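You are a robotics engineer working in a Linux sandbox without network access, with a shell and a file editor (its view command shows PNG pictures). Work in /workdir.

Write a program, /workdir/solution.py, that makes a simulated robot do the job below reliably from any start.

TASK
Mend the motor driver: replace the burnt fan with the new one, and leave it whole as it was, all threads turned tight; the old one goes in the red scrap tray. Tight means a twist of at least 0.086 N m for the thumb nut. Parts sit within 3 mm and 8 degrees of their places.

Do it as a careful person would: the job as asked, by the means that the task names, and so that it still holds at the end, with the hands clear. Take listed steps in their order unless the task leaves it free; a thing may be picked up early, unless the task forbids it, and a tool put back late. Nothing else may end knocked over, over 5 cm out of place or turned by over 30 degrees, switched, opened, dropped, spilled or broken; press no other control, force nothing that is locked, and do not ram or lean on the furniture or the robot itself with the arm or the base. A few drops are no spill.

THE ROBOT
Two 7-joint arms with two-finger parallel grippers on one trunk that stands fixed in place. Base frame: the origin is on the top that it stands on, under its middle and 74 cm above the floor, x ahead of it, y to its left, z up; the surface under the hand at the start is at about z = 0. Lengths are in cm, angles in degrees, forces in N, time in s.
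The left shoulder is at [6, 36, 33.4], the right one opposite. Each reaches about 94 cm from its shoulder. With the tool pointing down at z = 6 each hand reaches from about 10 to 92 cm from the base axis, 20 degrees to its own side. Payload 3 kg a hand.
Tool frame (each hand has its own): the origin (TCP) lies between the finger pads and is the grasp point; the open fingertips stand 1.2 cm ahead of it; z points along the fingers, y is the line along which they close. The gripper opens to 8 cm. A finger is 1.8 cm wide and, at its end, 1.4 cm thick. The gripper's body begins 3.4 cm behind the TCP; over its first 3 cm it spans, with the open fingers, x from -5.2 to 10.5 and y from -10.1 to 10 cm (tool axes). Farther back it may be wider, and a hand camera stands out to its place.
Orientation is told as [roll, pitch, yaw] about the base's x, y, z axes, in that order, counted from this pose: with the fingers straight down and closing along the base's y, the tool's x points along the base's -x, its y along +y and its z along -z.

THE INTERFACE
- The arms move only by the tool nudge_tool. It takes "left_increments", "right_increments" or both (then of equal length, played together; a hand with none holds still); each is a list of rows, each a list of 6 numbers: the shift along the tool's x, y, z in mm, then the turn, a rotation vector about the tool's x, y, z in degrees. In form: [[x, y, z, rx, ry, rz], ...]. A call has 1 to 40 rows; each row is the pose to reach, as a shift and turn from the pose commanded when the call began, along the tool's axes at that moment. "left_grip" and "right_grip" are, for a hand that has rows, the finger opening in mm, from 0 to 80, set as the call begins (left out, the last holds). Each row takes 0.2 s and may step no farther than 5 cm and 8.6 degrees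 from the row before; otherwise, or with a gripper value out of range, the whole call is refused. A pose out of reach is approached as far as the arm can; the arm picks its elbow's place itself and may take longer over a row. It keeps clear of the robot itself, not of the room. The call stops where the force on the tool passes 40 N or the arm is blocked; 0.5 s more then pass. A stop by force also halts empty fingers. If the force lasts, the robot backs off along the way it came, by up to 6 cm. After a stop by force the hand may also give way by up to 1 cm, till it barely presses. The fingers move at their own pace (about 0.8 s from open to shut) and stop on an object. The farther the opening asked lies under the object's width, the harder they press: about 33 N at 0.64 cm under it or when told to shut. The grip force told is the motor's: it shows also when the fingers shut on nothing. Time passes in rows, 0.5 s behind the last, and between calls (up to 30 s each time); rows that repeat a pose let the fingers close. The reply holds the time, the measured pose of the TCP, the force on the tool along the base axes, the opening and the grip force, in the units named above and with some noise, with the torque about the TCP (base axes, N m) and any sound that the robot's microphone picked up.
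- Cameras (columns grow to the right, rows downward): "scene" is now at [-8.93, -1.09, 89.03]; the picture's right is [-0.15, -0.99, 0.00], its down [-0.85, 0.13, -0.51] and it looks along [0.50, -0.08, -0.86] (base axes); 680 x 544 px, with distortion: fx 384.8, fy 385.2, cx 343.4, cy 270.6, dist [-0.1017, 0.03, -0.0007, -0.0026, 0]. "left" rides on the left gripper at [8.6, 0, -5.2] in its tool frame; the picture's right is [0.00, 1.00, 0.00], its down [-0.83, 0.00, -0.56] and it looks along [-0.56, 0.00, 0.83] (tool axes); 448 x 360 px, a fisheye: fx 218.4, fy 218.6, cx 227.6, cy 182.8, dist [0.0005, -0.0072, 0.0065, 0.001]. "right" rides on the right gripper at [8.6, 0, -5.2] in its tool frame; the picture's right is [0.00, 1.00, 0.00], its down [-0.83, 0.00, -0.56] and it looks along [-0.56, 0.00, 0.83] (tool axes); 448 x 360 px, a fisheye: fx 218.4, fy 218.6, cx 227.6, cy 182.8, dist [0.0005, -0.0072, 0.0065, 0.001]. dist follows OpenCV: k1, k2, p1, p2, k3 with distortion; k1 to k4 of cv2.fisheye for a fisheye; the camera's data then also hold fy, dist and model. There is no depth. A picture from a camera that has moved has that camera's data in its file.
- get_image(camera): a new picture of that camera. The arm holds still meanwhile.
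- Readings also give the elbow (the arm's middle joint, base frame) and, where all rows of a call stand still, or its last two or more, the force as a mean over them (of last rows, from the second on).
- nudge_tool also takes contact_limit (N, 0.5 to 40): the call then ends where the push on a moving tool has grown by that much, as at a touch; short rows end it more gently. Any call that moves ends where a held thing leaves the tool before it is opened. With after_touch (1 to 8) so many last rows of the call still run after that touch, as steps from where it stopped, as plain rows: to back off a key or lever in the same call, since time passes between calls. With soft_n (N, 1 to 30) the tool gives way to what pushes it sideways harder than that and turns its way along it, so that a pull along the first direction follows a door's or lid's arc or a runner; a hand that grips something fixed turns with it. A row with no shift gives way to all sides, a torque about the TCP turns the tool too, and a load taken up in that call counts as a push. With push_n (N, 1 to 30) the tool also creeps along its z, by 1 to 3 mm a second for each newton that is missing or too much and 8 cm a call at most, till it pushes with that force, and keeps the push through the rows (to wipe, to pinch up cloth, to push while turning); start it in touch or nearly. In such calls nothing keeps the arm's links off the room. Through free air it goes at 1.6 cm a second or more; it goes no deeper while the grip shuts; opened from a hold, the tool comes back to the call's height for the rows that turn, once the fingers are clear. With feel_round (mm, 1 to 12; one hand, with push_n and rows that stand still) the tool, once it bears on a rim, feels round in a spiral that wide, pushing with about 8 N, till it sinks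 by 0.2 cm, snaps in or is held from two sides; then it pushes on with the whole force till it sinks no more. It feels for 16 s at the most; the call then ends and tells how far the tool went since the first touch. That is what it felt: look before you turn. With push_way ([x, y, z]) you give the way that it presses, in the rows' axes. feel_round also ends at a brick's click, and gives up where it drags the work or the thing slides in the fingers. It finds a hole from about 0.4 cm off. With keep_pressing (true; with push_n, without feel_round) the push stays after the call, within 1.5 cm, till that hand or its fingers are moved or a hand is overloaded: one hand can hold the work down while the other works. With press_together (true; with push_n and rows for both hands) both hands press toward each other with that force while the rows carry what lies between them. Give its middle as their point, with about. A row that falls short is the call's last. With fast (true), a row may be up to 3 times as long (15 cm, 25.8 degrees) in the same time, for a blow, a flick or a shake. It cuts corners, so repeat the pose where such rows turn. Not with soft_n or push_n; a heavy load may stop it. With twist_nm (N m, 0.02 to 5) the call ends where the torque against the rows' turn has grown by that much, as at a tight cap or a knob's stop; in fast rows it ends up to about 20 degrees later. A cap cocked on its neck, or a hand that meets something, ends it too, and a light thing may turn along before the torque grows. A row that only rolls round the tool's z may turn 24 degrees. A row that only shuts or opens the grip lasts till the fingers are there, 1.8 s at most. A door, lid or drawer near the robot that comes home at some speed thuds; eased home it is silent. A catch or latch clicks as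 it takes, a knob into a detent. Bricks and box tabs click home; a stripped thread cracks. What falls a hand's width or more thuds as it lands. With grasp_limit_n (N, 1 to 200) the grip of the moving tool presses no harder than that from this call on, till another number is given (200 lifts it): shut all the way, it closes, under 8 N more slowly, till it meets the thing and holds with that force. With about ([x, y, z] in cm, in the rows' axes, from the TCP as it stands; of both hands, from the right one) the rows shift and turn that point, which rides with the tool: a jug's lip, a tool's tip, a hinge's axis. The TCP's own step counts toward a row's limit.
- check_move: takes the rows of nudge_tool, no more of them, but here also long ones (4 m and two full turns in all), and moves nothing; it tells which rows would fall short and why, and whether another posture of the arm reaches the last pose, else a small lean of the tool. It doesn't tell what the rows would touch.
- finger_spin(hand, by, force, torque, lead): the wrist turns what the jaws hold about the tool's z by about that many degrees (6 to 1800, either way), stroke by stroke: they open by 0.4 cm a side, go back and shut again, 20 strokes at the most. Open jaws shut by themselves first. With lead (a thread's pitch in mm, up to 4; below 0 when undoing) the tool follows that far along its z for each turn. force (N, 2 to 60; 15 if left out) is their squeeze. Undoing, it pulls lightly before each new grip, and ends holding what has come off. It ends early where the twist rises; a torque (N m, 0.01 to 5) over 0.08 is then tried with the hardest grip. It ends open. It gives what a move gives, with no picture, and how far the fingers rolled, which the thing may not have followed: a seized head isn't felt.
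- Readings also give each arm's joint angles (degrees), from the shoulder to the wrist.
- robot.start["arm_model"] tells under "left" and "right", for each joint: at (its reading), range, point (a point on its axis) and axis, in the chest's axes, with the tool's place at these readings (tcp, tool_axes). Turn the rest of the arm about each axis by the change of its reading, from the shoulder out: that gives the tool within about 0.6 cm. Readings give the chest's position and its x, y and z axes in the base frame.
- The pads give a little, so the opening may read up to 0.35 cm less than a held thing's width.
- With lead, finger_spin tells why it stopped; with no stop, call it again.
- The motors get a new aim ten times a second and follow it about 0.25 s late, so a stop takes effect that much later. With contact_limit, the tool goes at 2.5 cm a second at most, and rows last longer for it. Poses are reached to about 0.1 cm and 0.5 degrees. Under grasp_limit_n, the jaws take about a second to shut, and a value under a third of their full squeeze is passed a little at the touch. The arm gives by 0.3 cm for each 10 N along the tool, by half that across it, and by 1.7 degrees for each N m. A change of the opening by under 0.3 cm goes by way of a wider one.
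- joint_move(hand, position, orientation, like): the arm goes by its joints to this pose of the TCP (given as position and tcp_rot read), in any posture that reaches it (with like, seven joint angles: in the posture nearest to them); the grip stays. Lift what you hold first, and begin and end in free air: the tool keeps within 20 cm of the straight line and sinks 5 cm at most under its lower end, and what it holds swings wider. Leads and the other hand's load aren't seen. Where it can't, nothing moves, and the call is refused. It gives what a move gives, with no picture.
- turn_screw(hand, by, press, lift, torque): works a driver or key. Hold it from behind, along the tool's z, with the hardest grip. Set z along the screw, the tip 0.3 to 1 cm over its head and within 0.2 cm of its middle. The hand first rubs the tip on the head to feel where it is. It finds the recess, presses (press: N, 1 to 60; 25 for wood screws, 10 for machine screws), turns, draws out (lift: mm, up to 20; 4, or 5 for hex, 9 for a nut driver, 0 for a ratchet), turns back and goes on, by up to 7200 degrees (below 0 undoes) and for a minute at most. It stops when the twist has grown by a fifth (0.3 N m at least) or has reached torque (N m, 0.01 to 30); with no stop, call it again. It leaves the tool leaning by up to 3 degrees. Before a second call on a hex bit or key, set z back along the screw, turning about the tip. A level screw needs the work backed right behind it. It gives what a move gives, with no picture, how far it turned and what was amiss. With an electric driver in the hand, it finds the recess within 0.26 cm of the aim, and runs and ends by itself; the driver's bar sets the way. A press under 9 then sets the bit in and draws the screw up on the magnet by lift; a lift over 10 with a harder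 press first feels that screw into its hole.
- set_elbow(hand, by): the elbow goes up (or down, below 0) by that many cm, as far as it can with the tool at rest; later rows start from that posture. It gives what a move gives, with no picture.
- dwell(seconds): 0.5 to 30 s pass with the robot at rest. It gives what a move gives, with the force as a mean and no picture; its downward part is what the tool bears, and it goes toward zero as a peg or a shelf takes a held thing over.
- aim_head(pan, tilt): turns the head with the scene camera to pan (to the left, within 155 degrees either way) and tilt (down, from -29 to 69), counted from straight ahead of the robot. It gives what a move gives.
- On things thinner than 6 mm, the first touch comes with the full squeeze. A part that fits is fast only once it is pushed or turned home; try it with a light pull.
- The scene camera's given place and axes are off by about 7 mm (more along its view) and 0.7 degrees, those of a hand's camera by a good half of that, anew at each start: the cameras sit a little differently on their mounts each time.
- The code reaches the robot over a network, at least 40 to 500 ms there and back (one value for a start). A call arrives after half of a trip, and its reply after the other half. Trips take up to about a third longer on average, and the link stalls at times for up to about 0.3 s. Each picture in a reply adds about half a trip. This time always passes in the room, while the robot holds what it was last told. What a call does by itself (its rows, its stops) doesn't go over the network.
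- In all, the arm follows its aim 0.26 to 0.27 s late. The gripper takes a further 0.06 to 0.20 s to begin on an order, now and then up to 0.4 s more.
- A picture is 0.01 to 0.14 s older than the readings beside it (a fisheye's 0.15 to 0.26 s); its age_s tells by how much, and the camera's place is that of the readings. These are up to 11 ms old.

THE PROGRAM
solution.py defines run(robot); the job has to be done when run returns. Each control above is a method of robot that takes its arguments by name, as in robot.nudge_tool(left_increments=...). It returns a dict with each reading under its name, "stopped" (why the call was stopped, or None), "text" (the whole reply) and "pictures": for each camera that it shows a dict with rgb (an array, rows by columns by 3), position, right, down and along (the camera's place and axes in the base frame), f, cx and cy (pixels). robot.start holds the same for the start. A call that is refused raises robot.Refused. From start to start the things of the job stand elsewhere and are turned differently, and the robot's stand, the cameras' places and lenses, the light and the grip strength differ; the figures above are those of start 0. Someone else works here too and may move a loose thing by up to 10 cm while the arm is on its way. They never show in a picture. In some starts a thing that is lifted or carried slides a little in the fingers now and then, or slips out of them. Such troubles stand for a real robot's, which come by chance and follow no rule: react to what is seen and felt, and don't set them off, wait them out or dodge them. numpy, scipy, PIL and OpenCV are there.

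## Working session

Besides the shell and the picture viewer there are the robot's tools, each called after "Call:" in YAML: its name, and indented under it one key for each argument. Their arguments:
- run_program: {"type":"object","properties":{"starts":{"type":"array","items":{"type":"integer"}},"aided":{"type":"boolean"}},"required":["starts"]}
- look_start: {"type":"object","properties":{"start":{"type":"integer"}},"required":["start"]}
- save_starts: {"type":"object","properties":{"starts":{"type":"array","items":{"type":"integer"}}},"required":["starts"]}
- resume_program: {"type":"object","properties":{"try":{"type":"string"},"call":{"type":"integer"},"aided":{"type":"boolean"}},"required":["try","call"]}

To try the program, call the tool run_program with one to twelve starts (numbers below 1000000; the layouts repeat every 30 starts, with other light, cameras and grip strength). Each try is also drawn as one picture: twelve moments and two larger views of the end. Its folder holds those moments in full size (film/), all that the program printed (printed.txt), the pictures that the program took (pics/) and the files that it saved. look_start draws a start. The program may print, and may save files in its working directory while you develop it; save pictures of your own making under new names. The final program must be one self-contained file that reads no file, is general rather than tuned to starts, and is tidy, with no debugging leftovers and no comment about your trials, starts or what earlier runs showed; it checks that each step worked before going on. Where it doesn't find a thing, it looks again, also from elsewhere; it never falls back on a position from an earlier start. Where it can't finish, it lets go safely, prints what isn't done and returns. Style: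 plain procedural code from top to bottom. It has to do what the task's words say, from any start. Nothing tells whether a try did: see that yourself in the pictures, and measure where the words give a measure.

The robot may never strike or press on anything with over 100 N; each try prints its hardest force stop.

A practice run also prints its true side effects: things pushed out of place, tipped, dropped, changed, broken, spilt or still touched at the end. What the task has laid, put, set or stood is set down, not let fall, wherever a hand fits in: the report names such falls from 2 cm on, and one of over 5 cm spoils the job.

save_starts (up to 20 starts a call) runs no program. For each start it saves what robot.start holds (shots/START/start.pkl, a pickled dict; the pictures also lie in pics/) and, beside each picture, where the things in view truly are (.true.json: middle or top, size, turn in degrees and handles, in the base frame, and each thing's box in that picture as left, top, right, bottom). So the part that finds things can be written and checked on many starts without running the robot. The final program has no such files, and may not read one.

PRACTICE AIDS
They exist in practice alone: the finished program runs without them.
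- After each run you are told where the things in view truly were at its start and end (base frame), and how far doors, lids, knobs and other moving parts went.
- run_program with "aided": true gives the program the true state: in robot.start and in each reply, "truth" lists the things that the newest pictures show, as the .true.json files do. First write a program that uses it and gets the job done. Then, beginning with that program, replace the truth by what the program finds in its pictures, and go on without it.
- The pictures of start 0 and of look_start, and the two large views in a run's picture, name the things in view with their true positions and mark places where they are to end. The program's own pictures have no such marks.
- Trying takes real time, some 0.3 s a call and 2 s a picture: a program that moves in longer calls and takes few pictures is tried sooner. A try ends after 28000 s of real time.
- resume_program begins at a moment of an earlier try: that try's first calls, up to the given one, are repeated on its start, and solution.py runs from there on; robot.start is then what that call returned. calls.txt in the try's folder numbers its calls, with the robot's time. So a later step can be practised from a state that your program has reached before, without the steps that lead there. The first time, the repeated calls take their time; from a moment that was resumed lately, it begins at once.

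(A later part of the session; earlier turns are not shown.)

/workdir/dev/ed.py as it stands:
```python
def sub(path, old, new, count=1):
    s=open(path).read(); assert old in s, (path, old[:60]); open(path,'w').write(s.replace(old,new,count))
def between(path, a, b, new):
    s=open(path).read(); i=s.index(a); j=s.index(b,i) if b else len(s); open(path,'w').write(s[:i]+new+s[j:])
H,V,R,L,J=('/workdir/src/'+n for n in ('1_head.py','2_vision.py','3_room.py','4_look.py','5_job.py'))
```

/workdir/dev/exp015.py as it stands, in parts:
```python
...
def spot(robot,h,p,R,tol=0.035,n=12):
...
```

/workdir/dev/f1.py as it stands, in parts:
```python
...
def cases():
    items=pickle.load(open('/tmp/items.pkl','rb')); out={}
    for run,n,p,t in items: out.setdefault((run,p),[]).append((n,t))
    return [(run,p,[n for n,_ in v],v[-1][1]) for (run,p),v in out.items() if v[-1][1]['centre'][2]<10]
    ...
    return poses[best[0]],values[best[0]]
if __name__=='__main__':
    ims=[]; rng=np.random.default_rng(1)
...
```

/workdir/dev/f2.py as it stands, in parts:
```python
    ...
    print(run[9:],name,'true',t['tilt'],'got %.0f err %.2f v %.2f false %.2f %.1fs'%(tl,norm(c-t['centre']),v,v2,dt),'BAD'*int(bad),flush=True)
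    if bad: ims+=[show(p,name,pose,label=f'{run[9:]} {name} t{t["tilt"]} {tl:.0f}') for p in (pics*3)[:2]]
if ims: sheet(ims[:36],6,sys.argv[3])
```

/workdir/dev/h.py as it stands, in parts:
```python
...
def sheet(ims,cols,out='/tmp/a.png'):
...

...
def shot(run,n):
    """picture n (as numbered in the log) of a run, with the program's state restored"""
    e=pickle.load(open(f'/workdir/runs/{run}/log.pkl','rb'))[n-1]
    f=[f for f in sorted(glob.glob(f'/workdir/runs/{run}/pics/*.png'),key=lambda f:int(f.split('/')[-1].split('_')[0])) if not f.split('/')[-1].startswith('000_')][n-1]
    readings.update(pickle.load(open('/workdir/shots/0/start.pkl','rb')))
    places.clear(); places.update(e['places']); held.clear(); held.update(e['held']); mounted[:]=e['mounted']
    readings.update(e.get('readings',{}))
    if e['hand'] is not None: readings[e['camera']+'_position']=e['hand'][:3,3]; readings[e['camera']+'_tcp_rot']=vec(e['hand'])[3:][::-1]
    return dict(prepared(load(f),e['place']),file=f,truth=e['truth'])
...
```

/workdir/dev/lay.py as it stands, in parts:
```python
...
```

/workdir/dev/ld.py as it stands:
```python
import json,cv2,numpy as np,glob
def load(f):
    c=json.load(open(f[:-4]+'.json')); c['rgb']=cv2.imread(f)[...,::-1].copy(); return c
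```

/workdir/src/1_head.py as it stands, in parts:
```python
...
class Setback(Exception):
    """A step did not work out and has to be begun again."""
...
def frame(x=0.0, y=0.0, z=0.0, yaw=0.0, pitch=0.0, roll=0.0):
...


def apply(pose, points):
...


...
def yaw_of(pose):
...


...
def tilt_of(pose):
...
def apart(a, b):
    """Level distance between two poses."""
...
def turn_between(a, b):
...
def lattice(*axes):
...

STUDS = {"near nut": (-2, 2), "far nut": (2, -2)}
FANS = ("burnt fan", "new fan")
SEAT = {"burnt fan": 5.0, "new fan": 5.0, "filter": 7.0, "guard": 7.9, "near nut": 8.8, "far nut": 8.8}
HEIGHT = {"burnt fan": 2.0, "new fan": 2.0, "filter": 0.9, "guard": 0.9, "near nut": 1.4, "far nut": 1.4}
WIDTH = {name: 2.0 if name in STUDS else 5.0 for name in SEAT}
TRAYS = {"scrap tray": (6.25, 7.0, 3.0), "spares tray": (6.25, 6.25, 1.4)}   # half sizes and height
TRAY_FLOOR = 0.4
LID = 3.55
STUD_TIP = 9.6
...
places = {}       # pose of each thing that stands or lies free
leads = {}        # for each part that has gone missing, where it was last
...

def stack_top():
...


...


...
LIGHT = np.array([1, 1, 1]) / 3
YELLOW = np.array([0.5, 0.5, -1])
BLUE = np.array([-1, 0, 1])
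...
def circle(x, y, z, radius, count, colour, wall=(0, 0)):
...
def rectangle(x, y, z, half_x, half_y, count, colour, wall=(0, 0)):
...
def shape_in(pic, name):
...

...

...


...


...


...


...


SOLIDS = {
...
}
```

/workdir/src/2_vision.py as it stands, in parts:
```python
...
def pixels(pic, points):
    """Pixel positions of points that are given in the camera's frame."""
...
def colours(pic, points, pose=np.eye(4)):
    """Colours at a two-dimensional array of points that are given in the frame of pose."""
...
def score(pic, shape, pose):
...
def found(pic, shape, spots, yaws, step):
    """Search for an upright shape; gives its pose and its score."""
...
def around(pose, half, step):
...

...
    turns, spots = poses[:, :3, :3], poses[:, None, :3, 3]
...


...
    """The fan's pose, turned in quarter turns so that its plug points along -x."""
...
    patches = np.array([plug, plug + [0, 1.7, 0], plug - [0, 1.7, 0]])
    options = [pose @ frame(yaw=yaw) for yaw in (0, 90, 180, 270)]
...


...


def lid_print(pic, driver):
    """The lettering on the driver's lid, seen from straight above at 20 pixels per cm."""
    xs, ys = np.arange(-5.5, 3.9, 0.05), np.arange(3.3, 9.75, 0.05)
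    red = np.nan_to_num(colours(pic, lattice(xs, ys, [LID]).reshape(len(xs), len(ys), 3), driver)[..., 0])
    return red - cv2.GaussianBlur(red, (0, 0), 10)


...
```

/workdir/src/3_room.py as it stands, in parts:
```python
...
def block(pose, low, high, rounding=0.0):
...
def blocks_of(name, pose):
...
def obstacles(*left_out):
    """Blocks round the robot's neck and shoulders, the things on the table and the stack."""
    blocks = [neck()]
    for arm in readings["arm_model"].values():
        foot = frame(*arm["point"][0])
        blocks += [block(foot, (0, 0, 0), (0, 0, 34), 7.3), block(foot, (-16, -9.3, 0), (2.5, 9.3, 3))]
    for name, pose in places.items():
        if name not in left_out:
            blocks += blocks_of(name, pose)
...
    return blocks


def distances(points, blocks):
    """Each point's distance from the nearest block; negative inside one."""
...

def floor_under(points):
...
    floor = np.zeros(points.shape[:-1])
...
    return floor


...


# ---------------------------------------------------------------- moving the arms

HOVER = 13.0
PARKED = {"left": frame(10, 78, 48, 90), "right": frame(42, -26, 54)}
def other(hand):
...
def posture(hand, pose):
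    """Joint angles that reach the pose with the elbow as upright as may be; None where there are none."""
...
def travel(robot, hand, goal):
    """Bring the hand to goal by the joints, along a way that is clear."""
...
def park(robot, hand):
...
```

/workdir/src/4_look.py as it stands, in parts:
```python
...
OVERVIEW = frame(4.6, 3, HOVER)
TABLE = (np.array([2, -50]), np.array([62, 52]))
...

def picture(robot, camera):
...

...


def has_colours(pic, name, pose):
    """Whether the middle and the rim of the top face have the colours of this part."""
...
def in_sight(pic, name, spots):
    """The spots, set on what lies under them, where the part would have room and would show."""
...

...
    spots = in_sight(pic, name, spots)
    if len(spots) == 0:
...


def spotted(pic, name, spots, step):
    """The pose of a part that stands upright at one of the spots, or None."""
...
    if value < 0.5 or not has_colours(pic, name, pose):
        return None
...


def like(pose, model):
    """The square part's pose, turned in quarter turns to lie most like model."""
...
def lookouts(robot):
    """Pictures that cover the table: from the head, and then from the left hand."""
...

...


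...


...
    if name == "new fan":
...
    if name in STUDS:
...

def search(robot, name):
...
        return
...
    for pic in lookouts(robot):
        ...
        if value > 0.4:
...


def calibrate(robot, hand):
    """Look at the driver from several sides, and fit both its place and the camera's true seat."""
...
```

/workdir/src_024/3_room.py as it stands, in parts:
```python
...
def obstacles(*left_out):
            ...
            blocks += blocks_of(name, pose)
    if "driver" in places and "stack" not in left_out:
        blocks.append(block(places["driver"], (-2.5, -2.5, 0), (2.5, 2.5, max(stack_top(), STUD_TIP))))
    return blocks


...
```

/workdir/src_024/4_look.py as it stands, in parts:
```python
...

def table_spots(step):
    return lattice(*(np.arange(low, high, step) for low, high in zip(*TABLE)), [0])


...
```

```bash
cd /workdir && cp -r src src_024 && python3 - <<'EOF'
exec(open('/workdir/dev/ed.py').read())
# ---- head
sub(H,'''def stack_top():
    return max((SEAT[name] + HEIGHT[name] for name in mounted), default=SEAT["new fan"])
''','''def stack_top():
    return max((SEAT[name] + HEIGHT[name] for name in mounted if name not in STUDS), default=SEAT["new fan"])


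def centre_of(name, pose):
    return apply(pose, [0, 0, HEIGHT[name] / 2])
''')
s=open(H).read().rstrip('\n')
s+='''


# A solid shows a part in any attitude. It is a list of edge points: place (3), colour weights (3), the edge's
# direction (3) and the normals of the two faces that meet there (3 each). An edge shows where just one of them does.

def creases(shape, z, face, wall=1, slope=0):
    """Edges between the upper (face 1) or lower (face -1) side and the wall; with no wall, marks on that side."""
    out, normal = shape[:, 3:6], np.tile([0, 0, face], (len(shape), 1))
    return np.c_[shape[:, :2], 0 * out[:, 0] + z, shape[:, 6:9], np.cross(normal, out), normal, wall * out + slope * normal]


def corners(radius, count, heights, colour):
    ring = np.vstack([circle(0, 0, z, radius, count, colour) for z in heights])
    walls = [apply(frame(yaw=side * 180 / count), ring[:, 3:6]) for side in (-1, 1)]
    return np.c_[ring[:, :3], ring[:, 6:9], np.cross(*walls), walls[0], walls[1]]


def slab(rim, low, high, marks):
    return np.r_[creases(rim, high, 1), creases(rim, low, -1), creases(marks, high, 1, 0), creases(marks, 0, -1, 0)]


def square_solid(height, colour, marks):
    return np.r_[slab(rectangle(0, 0, 0, 2.5, 2.5, 5, colour), 0, height, marks),
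                 corners(3.49, 4, np.arange(0.45, height, 1.1), colour)]


def nut_solid():
    brass = YELLOW / 0.3
    return np.r_[slab(circle(0, 0, 0, 1, 14, brass), 0.5, 1.4, circle(0, 0, 0, 0.2, 10, -YELLOW / 0.2)),
                 corners(1, 14, (0.65, 0.95, 1.25), brass), creases(circle(0, 0, 0, 0.5, 10, brass), 0, -1, 1, 1)]


SOLIDS = {
    "guard": square_solid(0.9, YELLOW / 0.4, circle(0, 0, 0, 2.235, 8, -YELLOW / 0.25)),
    "filter": square_solid(0.9, LIGHT / 0.25, circle(0, 0, 0, 2.13, 16, BLUE / 0.5 - LIGHT / 0.6)),
    **dict.fromkeys(FANS, square_solid(2, -LIGHT / 0.3, np.r_[circle(0, 0, 0, 1.03, 8, LIGHT / 0.08),
                                                              circle(0, 0, 0, 2.3, 8, -LIGHT / 0.1)])),
    **dict.fromkeys(STUDS, nut_solid()),
}


'''
open(H,'w').write(s)
# ---- vision
between(V,"def with_plug","def lid_print",'''def solid_scores(pic, solid, poses, gap):
    """How well the solid's edges show at each pose, up to 1."""
    turns, spots = poses[:, :3, :3], poses[:, None, :3, 3]
    rays = (pic["place"][:3, 3] - spots) @ turns - solid[:, :3]
    side = 1.0 * ((rays * solid[:, 9:12]).sum(2) > 0) - ((rays * solid[:, 12:]).sum(2) > 0)
    out = np.cross(solid[:, 6:9], rays)
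    out *= (gap * side / norm(out, axis=2))[..., None]
    inner, outer = (colours(pic, points @ turns.transpose(0, 2, 1) + spots)
                    for points in (solid[:, :3] - out, solid[:, :3] + out))
    fits = np.tanh(np.nan_to_num(((inner - outer) * solid[:, 3:6]).sum(2))).clip(-0.5)
    return fits.sum(1) / np.abs(side).sum(1)


def with_plug(pics, pose):
    """The fan's pose, turned in quarter turns so that its plug points along -x."""
    plug = lattice([-3.15, -2.95], [-0.4, 0, 0.4], [0.8, 1.2])
    patches = np.array([plug, plug + [0, 1.7, 0], plug - [0, 1.7, 0]])
    options = [pose @ frame(yaw=yaw) for yaw in (0, 90, 180, 270)]
    tones = np.nan_to_num([[colours(pic, patches, option).mean(1) for pic in pics] for option in options])
    contrasts = norm(tones[:, :, :1] - tones[:, :, 1:], axis=3).min(2) - norm(tones[:, :, 1] - tones[:, :, 2], axis=2) / 2
    return options[contrasts.sum(1).argmax()]


def label_light(pics, pose):
    """How light the middle of a fan's top is; between a label and a bare hub if no picture shows it."""
    eyes = [apply(inv(pose @ frame(z=2)), pic["place"][:3, 3]) for pic in pics]
    hub = circle(0, 0, 2, 0.7, 16, LIGHT)[None, :, :3]
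    lights = [np.median(np.nan_to_num(colours(pic, hub, pose)) @ LIGHT)
              for pic, eye in zip(pics, eyes) if eye[2] > 0.25 * norm(eye)]
    return max(lights, default=0.65)


''')
# ---- room
sub(R,'''    if "driver" in places and "stack" not in left_out:
        blocks.append(block(places["driver"], (-2.5, -2.5, 0), (2.5, 2.5, max(stack_top(), STUD_TIP))))
    return blocks
''','''    if "driver" in places:
        blocks.append(block(places["driver"], (-2.5, -2.5, 0), (2.5, 2.5, stack_top())))
        for name, (x, y) in STUDS.items():
            top, radius = (STUD_TIP, 1.0) if name in mounted else (STUD_TIP - 0.5, 0.5)
            blocks.append(block(places["driver"], (x, y, LID), (x, y, top), radius))
    return blocks
''')
between(R,"def floor_under","# ---------------------------------------------------------------- moving",'''def floor_under(points):
    """Height of what lies under each point: the table, a tray's floor, the driver's lid or the stack."""
    tops = [(places[name], x, y, TRAY_FLOOR) for name, (x, y, _) in TRAYS.items() if name in places]
    tops += [(places["driver"] @ frame(-0.8, 2.5), 5, 7.5, LID), (places["driver"], 2.5, 2.5, stack_top())]
    floor = np.zeros(points.shape[:-1])
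    for pose, x, y, z in tops:
        floor[(np.abs(apply(inv(pose), points))[..., :2] < [x, y]).all(-1)] = z
    return floor


def clearance(points):
    """Height of the lowest point over the floor under it; the points lie along the last axis but one."""
    return (points[..., 2] - floor_under(points)).min(-1)


''')
# ---- look
sub(L,'TABLE = (np.array([2, -50]), np.array([62, 52]))','TABLE = (np.array([2, -50]), np.array([62, 52]))\nBENCH = (np.array([-8, -52]), np.array([66, 78]))')
sub(L,'''def table_spots(step):
    return lattice(*(np.arange(low, high, step) for low, high in zip(*TABLE)), [0])''','''def table_spots(step, area=TABLE):
    return lattice(*(np.arange(low, high, step) for low, high in zip(*area)), [0])''')
between(L,"def spotted","def like",'''def likeliest(pic, name, spots, step):
    """The pose at one of the spots where the picture is most like the upright part, and its score."""
    spots = in_sight(pic, name, spots)
    if len(spots) == 0:
        return None, 0
    return found(pic, shape_in(pic, name), spots, [0] if name in STUDS else range(-45, 45, 10), step)


def spotted(pic, name, spots, step):
    """The pose of a part that stands upright at one of the spots, or None."""
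    pose, value = likeliest(pic, name, spots, step)
    if value < 0.5 or not has_colours(pic, name, pose):
        return None
    return with_plug([pic], pose) if name in FANS else like(pose, places.get(name, places["driver"]))


''')
between(L,"def search","def calibrate",'''def resting_scores(pics, name, poses, gap):
    """How well each pose fits all pictures but the worst, and how well it rests on what is under it."""
    values = np.sort([solid_scores(pic, SOLIDS[name], poses, gap) for pic in pics], 0)[len(pics) > 2:].mean(0)
    points = SOLIDS[name][:, :3] @ poses[:, :3, :3].transpose(0, 2, 1) + poses[:, None, :3, 3]
    return values - np.minimum(0.4 * np.abs(clearance(points)), 0.15)


def fallen_pose(pics, name, middle, reach, tilts):
    """Breed the best pose from random ones with these tilts that lie within reach of middle; gives its score too."""
    chance, centre, blocks = np.random.default_rng(0), np.array([0, 0, HEIGHT[name] / 2]), obstacles(name)
    count, coarse = len(tilts), 0.4 if name in STUDS else 0.6
    turns = Rotation.from_euler("ZY", np.c_[chance.uniform(0, 360, count), tilts], degrees=True).as_matrix()
    spots = middle + chance.uniform(-reach, reach, (count, 3))
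    floors = floor_under(spots + chance.uniform(-0.5, 0.5, (count, 3)) * WIDTH[name])
    spots[:, 2] = floors - (turns[:, 2] @ (SOLIDS[name][:, :3] - centre).T).min(1)
    for gap, kept in zip(np.geomspace(coarse, 0.1, 8), (300, 150, 60, 40, 20, 10, 5, 1)):
        poses = np.tile(np.eye(4), (len(spots), 1, 1))
        poses[:, :3, :3], poses[:, :3, 3] = turns, spots - turns @ centre
        values = np.concatenate([resting_scores(pics, name, batch, gap)
                                 for batch in np.array_split(poses, 1 + len(poses) // 2000)])
        values[distances(spots, blocks) < 0.2] = -1
        parents = np.repeat(np.argsort(-values)[:kept], 10 + 300 // kept)
        varied = np.r_[False, parents[1:] == parents[:-1]][:, None]
        spots = spots[parents] + varied * chance.normal(0, 0.6 * gap, (len(parents), 3))
        changes = varied * chance.normal(0, 12 * gap / coarse, (len(parents), 3))
        turns = Rotation.from_rotvec(changes, degrees=True).as_matrix() @ turns[parents]
    return poses[values.argmax()], values.max()


def settled(pics, name, pose):
    """The true one of the poses that share this outline, made level if it nearly is."""
    flipped = pose @ frame(z=HEIGHT[name], roll=180)
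    if name == "new fan":
        pose = max(pose, flipped, key=lambda option: label_light(pics, option))
    elif name not in STUDS:
        pose = min(pose, flipped, key=tilt_of)
    tilt, centre = tilt_of(pose), centre_of(name, pose)
    if name in STUDS:
        pose = frame(*pose[:3, 3], np.degrees(np.arctan2(pose[1, 2], pose[0, 2])), tilt)
    lying = frame(*centre[:2], floor_under(centre[None])[0] + HEIGHT[name] / 2, yaw_of(pose), 180 * round(tilt / 180))
    if turn_between(lying, pose) < (15 if name in STUDS else 6) and abs(lying[2, 3] - centre[2]) < 0.35:
        pose = lying @ frame(z=-HEIGHT[name] / 2)
    return with_plug(pics, pose) if name in FANS else pose if name in STUDS else like(pose, places["driver"])


def is_level(name):
    return tilt_of(places[name]) < 0.1


def views_round(robot, spot):
    """Pictures of a spot from up to four sides, taken by the hand that gets round it better."""
    height = max(HOVER + 1, floor_under(spot[None])[0] + 9)
    poses = [frame(*spot[:2], height, yaw) @ frame(1.5) for yaw in (0, 180, 90, -90, 45, -135, 135, -45)]
    counts = {hand: sum(posture(hand, pose) is not None for pose in poses) for hand in PARKED}
    hand, pics = "left" if counts["left"] >= min(4, counts["right"]) else "right", []
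    if hand not in calibrated:
        calibrate(robot, hand)
    park(robot, other(hand))
    for pose in poses:
        try:
            travel(robot, hand, pose)
        except NoWay:
            continue
        pics.append(picture(robot, hand))
        if len(pics) == 4:
            break
    return pics


def examine(robot, name, spot, reach):
    """Find out how a part lies within reach of a spot; tells whether it is there."""
    pics = views_round(robot, spot)
    if len(pics) < 2:
        return False
    tilts = np.tile(np.r_[0:180:10, [0, 180] * 5], 200 + 12 * reach**2)
    pose, value = fallen_pose(pics, name, spot, reach, tilts)
    centre = centre_of(name, pose)
    if value > 0.25 and norm((centre - spot)[:2]) > 4:
        pics = max(views_round(robot, centre), pics, key=len)
    pose, value = max((fallen_pose(pics, name, centre, 1.5, np.abs(side - tilts[:3000] / 2)) for side in (0, 180)),
                      key=lambda result: result[1])
    if value > 0.42:
        places[name] = settled(pics, name, pose)
    return value > 0.42


def search(robot, name):
    """Find a part that has gone missing: first where it was last, then all over the table."""
    if name in leads and examine(robot, name, leads[name][:3, 3], 11):
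        return
    spots = table_spots(0.35, BENCH)
    spots = spots[floor_under(spots) <= LID]
    for pic in lookouts(robot):
        pose, value = likeliest(pic, name, spots, 0.35)
        if value > 0.4:
            if examine(robot, name, pose[:3, 3], 4):
                return
            spots = spots[norm((spots - pose[:3, 3])[:, :2], axis=1) > 4]
    raise Setback(f"the {name} can't be found")


''')
EOF
cd dev && cat > f3.py <<'EOF'
from h import *
import h
def show(pic,name,pose,size=240,label=''):
    solid=SOLIDS[name]; half=28 if name in STUDS else 75; sc=size/2/half
    seen=inv(pic['place'])@pose; u=np.clip(pixels(pic,apply(seen,[0,0,HEIGHT[name]/2])),0,[447,359]).astype(int)
    im=cv2.copyMakeBorder(pic['rgb'][...,::-1],200,200,200,200,0); x,y=u+200
    im=cv2.resize(im[y-half:y+half,x-half:x+half],(size,size),interpolation=cv2.INTER_CUBIC)
    rays=inv(seen)[:3,3]-solid[:,:3]; shows=((rays*solid[:,9:12]).sum(1)>0)!=((rays*solid[:,12:]).sum(1)>0)
    for p in pixels(pic,apply(seen,solid[shows,:3])): cv2.circle(im,tuple(((p-u+half+0.5)*sc).astype(int).tolist()),2,(0,0,255),-1)
    if name in FANS:
        for p in pixels(pic,apply(seen,lattice([-3.3],[-0.8,0.8],[0,1.6]))): cv2.circle(im,tuple(((p-u+half+0.5)*sc).astype(int).tolist()),3,(0,255,0),-1)
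    cv2.putText(im,label,(3,14),0,0.45,(0,255,255)); return im
def cases():
    items=pickle.load(open('/tmp/items.pkl','rb')); out={}
    for run,n,p,t in items: out.setdefault((run,p),[]).append((n,t))
    return [(run,p,[n for n,_ in v],v[-1][1]) for (run,p),v in out.items() if v[-1][1]['centre'][2]<10]
if __name__=='__main__':
    ims=[]; rng=np.random.default_rng(1); res={}
    for run,name,ns,t in cases()[int(sys.argv[1]):int(sys.argv[2])]:
        pics=[shot(run,n) for n in ns]; t0=time.time(); lead=pickle.load(open(f'/workdir/runs/{run}/log.pkl','rb'))[ns[0]-1]['lead']
        if len(pics)<2: continue
        h.views_round=lambda r,s: pics
        places.pop(name,None); ok=examine(None,name,np.array(t['centre'])+rng.uniform(-2,2,3),4)
        if not ok: print(run[9:],name,'NOT FOUND'); continue
        pose=places.pop(name); res[run,name]=pose
        c=apply(pose,[-0.4*(name in FANS),0,HEIGHT[name]/2]); tl=tilt_of(pose); e=abs(tl-t['tilt'])
        if name not in (*STUDS,'new fan'): e=min(e,abs(180-tl-t['tilt']))
        bad=norm(c-t['centre'])>0.3 or e>8
        print(run[9:],name,'true',t['tilt'],'got %.0f err %.2f v %.2f from lead %.0f %.0fs'%(tl,norm(c-t['centre']),resting_scores(pics,name,pose[None],0.1)[0],norm((c-lead[:3,3])[:2]),time.time()-t0),'BAD'*int(bad),flush=True)
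        if bad: ims+=[show(p,name,pose,label=f'{run[9:]} {name} t{t["tilt"]} {tl:.0f}') for p in (pics*3)[:3]]
    pickle.dump(res,open(sys.argv[3]+'.pkl','wb'))
    if ims: sheet(ims[:36],6,sys.argv[3])
EOF
export OMP_NUM_THREADS=1 && (timeout 560 python3 f3.py 0 30 /tmp/a.png > /tmp/o1 & timeout 560 python3 f3.py 30 99 /tmp/b.png > /tmp/o2; wait; cat /tmp/o1 /tmp/o2 | sed 's/near nut/nut/;s/far nut/nut/' | sort -k2,2 | cut -c1-80)
```

```text
12 burnt fan true 19 got 21 err 0.05 v 0.69 from lead 1 8s 
15 burnt fan true 0 got 0 err 0.02 v 0.78 from lead 6 9s 
17 burnt fan true 180 got 0 err 0.06 v 0.49 from lead 4 9s 
18 burnt fan true 169 got 11 err 0.08 v 0.65 from lead 8 9s 
19 burnt fan true 37 got 37 err 0.60 v 0.53 from lead 10 7s BAD
20 burnt fan true 131 got 50 err 0.10 v 0.74 from lead 9 10s 
21 burnt fan true 0 got 0 err 0.02 v 0.74 from lead 4 7s 
22 burnt fan true 180 got 0 err 0.07 v 0.77 from lead 11 8s 
25 burnt fan true 180 got 0 err 0.08 v 0.72 from lead 7 9s 
26 burnt fan true 33 got 34 err 0.47 v 0.67 from lead 2 8s BAD
12 filter true 0 got 0 err 0.09 v 0.91 from lead 6 7s 
15 filter true 180 got 0 err 0.07 v 0.87 from lead 6 7s 
18 filter true 0 got 0 err 0.12 v 0.82 from lead 6 8s 
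19 filter true 43 got 44 err 0.03 v 0.78 from lead 3 7s 
20 filter true 172 got 8 err 0.14 v 0.58 from lead 4 9s 
21 filter true 90 got 66 err 1.00 v 0.61 from lead 5 8s BAD
22 filter true 33 got 32 err 0.04 v 0.87 from lead 5 8s 
25 filter true 0 got 0 err 0.08 v 0.85 from lead 5 8s 
26 filter true 180 got 0 err 0.07 v 0.78 from lead 5 8s 
12 guard true 180 got 0 err 0.05 v 0.84 from lead 7 7s 
15 guard true 180 got 0 err 0.08 v 0.82 from lead 8 5s 
16 guard true 45 got 46 err 0.08 v 0.79 from lead 3 5s 
17 guard true 0 got 0 err 0.06 v 0.87 from lead 3 6s 
19 guard true 180 got 0 err 0.10 v 0.87 from lead 5 6s 
20 guard true 180 got 0 err 0.08 v 0.87 from lead 6 8s 
21 guard true 180 got 0 err 0.11 v 0.84 from lead 8 6s 
22 guard true 15 got 14 err 0.18 v 0.83 from lead 5 6s 
23 guard true 180 got 0 err 0.07 v 0.71 from lead 4 6s 
25 guard true 180 got 0 err 0.07 v 0.79 from lead 7 6s 
26 guard true 0 got 0 err 0.07 v 0.73 from lead 8 6s 
15 new fan true 152 got 153 err 0.11 v 0.55 from lead 10 10s 
16 new fan true 90 got 90 err 0.53 v 0.65 from lead 7 10s BAD
17 new fan true 180 got 180 err 0.05 v 0.66 from lead 12 9s 
21 new fan true 180 got 180 err 0.10 v 0.53 from lead 6 7s 
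22 new fan true 0 got 0 err 0.10 v 0.66 from lead 4 8s 
25 new fan true 90 got 91 err 0.54 v 0.66 from lead 9 8s BAD
12 nut true 0 got 0 err 0.08 v 0.64 from lead 3 11s 
12 nut true 180 got 180 err 0.05 v 0.82 from lead 3 12s 
15 nut true 180 got 180 err 0.07 v 0.82 from lead 4 10s 
15 nut true 180 got 180 err 0.07 v 0.89 from lead 3 9s 
16 nut true 0 got 0 err 0.06 v 0.88 from lead 0 11s 
16 nut true 90 got 91 err 0.07 v 0.78 from lead 1 12s 
17 nut true 35 got 31 err 0.09 v 0.76 from lead 3 11s 
17 nut true 90 got 96 err 0.13 v 0.59 from lead 8 11s 
18 nut true 35 got 32 err 0.10 v 0.69 from lead 7 12s 
19 nut true 180 got 180 err 0.06 v 0.83 from lead 3 10s 
19 nut true 44 got 33 err 0.07 v 0.57 from lead 5 12s BAD
20 nut true 180 got 180 err 0.03 v 0.58 from lead 3 9s 
20 nut true 90 got 68 err 0.09 v 0.45 from lead 7 7s BAD
21 nut true 0 got 11 err 0.12 v 0.87 from lead 0 10s BAD
21 nut true 151 got 158 err 0.10 v 0.83 from lead 9 11s 
22 nut true 180 got 180 err 0.05 v 0.84 from lead 2 11s 
22 nut true 90 got 82 err 0.08 v 0.58 from lead 11 11s 
23 nut true 35 got 34 err 0.05 v 0.82 from lead 0 11s 
23 nut true 90 got 89 err 0.02 v 0.55 from lead 10 11s 
25 nut true 180 got 0 err 0.03 v 0.84 from lead 2 10s BAD
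26 nut true 180 got 180 err 0.04 v 0.76 from lead 3 11s 
26 nut true 36 got 31 err 0.04 v 0.65 from lead 8 8s 
```

View /tmp/b.png

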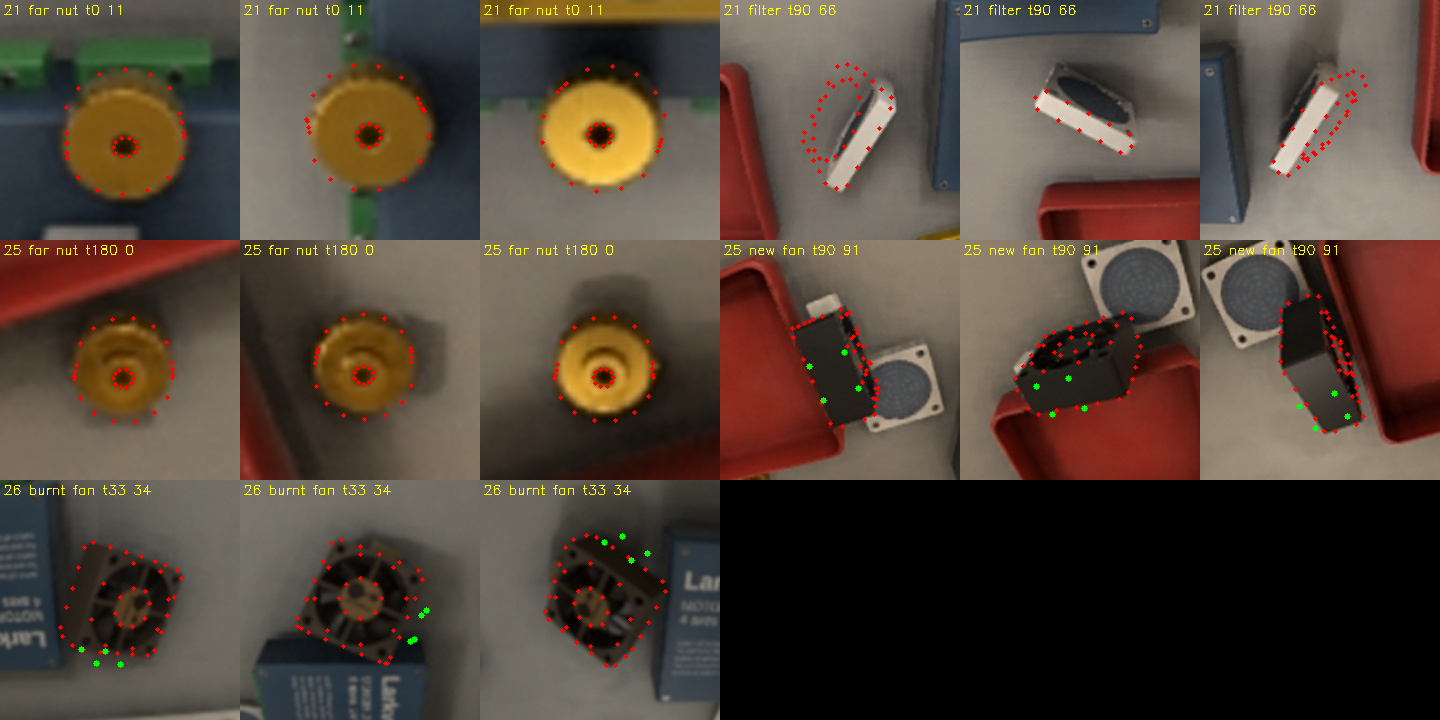

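View /tmp/a.png

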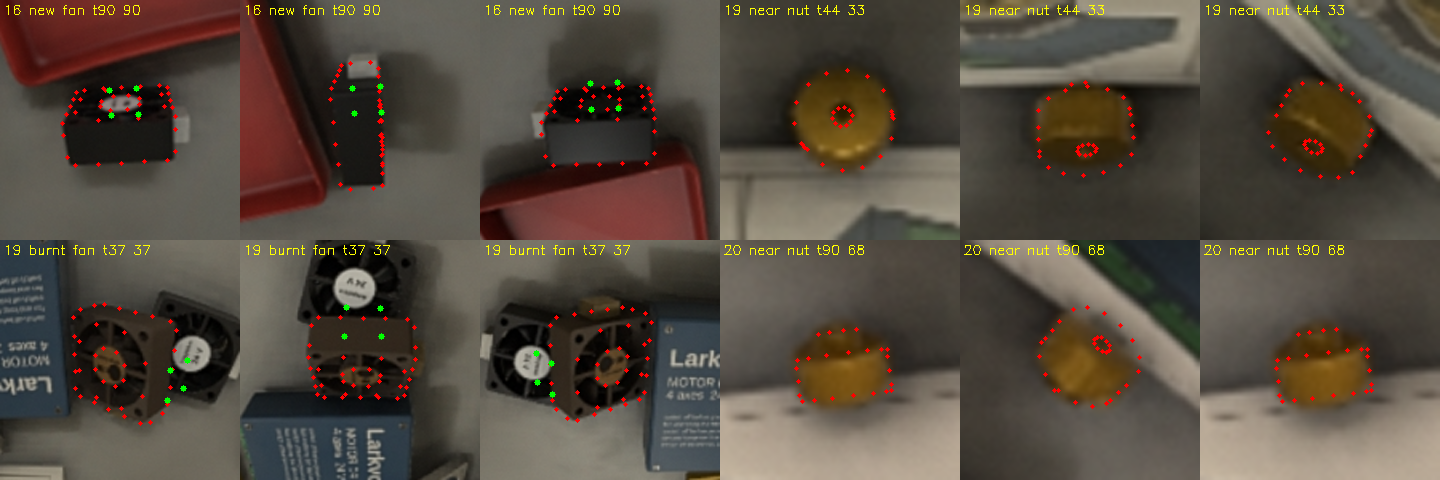

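```bash
cd /workdir/dev && cat > f4.py <<'EOF'
from f3 import *
res={**pickle.load(open('/tmp/a.png.pkl','rb')),**pickle.load(open('/tmp/b.png.pkl','rb'))}
def rough(pic,pose):
    rings=np.array([circle(0,0,1.4,r,24,LIGHT)[:,:3] for r in np.arange(0.4,0.81,0.05)])
    l=colours(pic,rings,pose)[...,0]
    return l.std()/l.mean(), np.abs(l[2:]-l[:-2]).mean()/l.mean()
for run,name,ns,t in cases():
    if name in STUDS and (t['tilt']<5 or t['tilt']>175):
        pics=[shot(run,n) for n in ns]; c=centre_of(name,res[run,name])
        print(run[9:],t['tilt'],np.round([rough(p,frame(*c[:2],c[2]-0.7)) for p in pics],3).T.tolist())
out=[]
for d in sorted(glob.glob('/workdir/runs/023_start*')):
    run=d.split('/')[-1]; log=pickle.load(open(d+'/log.pkl','rb')); r=[]
    for n,e in enumerate(log,1):
        if e['camera']=='left' and e['hand'][2,3]>12 and not e['held']:
            for name in STUDS:
                if name in e['places'] and apart(e['places'][name],e['hand'])<3:
                    pic=shot(run,n); p=spotted(pic,name,around(places[name],1.5,0.15),0.15)
                    if p is not None: r.append(rough(pic,p))
    if r: print(run,np.round(np.max(r,0),3),len(r))
EOF
OMP_NUM_THREADS=1 python3 f4.py
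```

```text
12 0 [[0.20100000500679016, 0.0989999994635582, 0.21799999475479126], [0.028999999165534973, 0.01600000075995922, 0.03500000014901161]]
12 180 [[0.09600000083446503, 0.10199999809265137, 0.164000004529953], [0.061000000685453415, 0.05900000035762787, 0.07999999821186066]]
15 180 [[0.07699999958276749, 0.11800000071525574, 0.17499999701976776], [0.054999999701976776, 0.07599999755620956, 0.09300000220537186]]
15 180 [[0.12800000607967377, 0.15600000321865082, 0.21799999475479126], [0.10000000149011612, 0.09399999678134918, 0.10700000077486038]]
16 0 [[0.009999999776482582, 0.024000000208616257, 0.0820000022649765], [0.007000000216066837, 0.012000000104308128, 0.03200000151991844]]
19 180 [[0.08799999952316284, 0.09799999743700027, 0.20999999344348907], [0.06700000166893005, 0.06599999964237213, 0.13199999928474426]]
20 180 [[0.09099999815225601, 0.15700000524520874, 0.2280000001192093], [0.06700000166893005, 0.07900000363588333, 0.08299999684095383]]
21 0 [[0.02199999988079071, 0.039000000804662704, 0.07999999821186066], [0.010999999940395355, 0.017000000923871994, 0.035999998450279236]]
22 180 [[0.11500000208616257, 0.10000000149011612, 0.20800000429153442], [0.08399999886751175, 0.05400000140070915, 0.0949999988079071]]
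25 180 [[0.12099999934434891, 0.12099999934434891, 0.18799999356269836], [0.07699999958276749, 0.08500000089406967, 0.10599999874830246]]
26 180 [[0.0560000017285347, 0.0949999988079071, 0.1599999964237213], [0.039000000804662704, 0.050999999046325684, 0.06400000303983688]]
023_start1 [0.023 0.012] 4
023_start10 [0.015 0.007] 4
023_start11 [0.01  0.007] 2
023_start13 [0.014 0.008] 4
023_start14 [0.015 0.008] 4
023_start3 [0.018 0.01 ] 3
023_start4 [0.012 0.008] 2
023_start6 [0.011 0.007] 4
023_start7 [0.014 0.009] 4
023_start8 [0.019 0.01 ] 2
023_start9 [0.012 0.008] 4
```

```bash
cd /workdir && python3 - <<'EOF'
exec(open('/workdir/dev/ed.py').read())
between(V,"def with_plug","def label_light",'''def with_plug(pics, name, pose):
    """The fan's pose, turned in quarter turns so that its plug points along -x."""
    plug = lattice([-3.15, -2.95], [-0.4, 0, 0.4], [1.0, 1.4])
    patches = np.array([plug, plug + [0, 1.7, 0], plug - [0, 1.7, 0]])

    def contrast(pic, option):
        ray = np.linspace(plug.mean(0), apply(inv(option), pic["place"][:3, 3]), 200)
        if distances(ray, blocks_of(name, frame())[:1]).min() < 0:
            return 0.05
        tones = np.nan_to_num(colours(pic, patches, option) @ (LIGHT if name == "new fan" else -BLUE)).mean(1)
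        return tones[0] - tones[1:].max()

    return max((pose @ frame(yaw=yaw) for yaw in (0, 90, 180, 270)),
               key=lambda option: sum(contrast(pic, option) for pic in pics) + min(0, apply(option, plug)[:, 2].mean()))


def shows_boss(pics, centre):
    """Whether the upper side of a level nut is stepped, as it is when the nut lies upside down."""
    rings = np.array([circle(0, 0, 0.7, radius, 24, LIGHT)[:, :3] for radius in np.arange(0.4, 0.81, 0.05)])
    reds = [np.nan_to_num(colours(pic, rings + centre)[..., 0], nan=1) for pic in pics]
    return np.median([np.abs(red[2:] - red[:-2]).mean() / red.mean() for red in reds]) > 0.038


''')
sub(L,"with_plug([pic], pose)","with_plug([pic], name, pose)")
between(L,"def settled","def is_level",'''def settled(pics, name, pose):
    """The true one of the poses that share this outline, made level if it nearly is."""
    centre, below = centre_of(name, pose), frame(z=-HEIGHT[name] / 2)
    if name in STUDS:
        if abs(tilt_of(pose) - 90) > 73:
            return frame(*centre, pitch=180 * shows_boss(pics, centre)) @ below
        return frame(*centre, np.degrees(np.arctan2(pose[1, 2], pose[0, 2])), tilt_of(pose)) @ below
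    sides = [pose, pose @ frame(z=HEIGHT[name], roll=180)]
    pose = max(sides, key=lambda side: label_light(pics, side)) if name == "new fan" else min(sides, key=tilt_of)
    if abs(tilt_of(pose) - 90) > 84:
        pose = frame(*centre, yaw_of(pose), 180 * (tilt_of(pose) > 90)) @ below
    return with_plug(pics, name, pose) if name in FANS else like(pose, places["driver"])


''')
between(L,"def is_level","def views_round",'''def is_plain(name):
    """Whether the part stands upright on the table, in a tray or on the driver."""
    return tilt_of(places[name]) < 0.1 and abs(clearance(places[name][None, :3, 3])) < 0.3


''')
EOF
cd dev; export OMP_NUM_THREADS=1 && (timeout 560 python3 f3.py 0 30 /tmp/a.png > /tmp/o1 & timeout 560 python3 f3.py 30 99 /tmp/b.png > /tmp/o2; wait; cat /tmp/o1 /tmp/o2 | grep "BAD\|NOT"; cat /tmp/o1 /tmp/o2 | wc -l)
```

```text
19 near nut true 44 got 33 err 0.07 v 0.57 from lead 5 8s BAD
20 near nut true 90 got 68 err 0.09 v 0.45 from lead 7 6s BAD
21 filter true 90 got 66 err 1.00 v 0.61 from lead 5 6s BAD
25 new fan true 90 got 91 err 0.62 v 0.66 from lead 8 6s BAD
58
```

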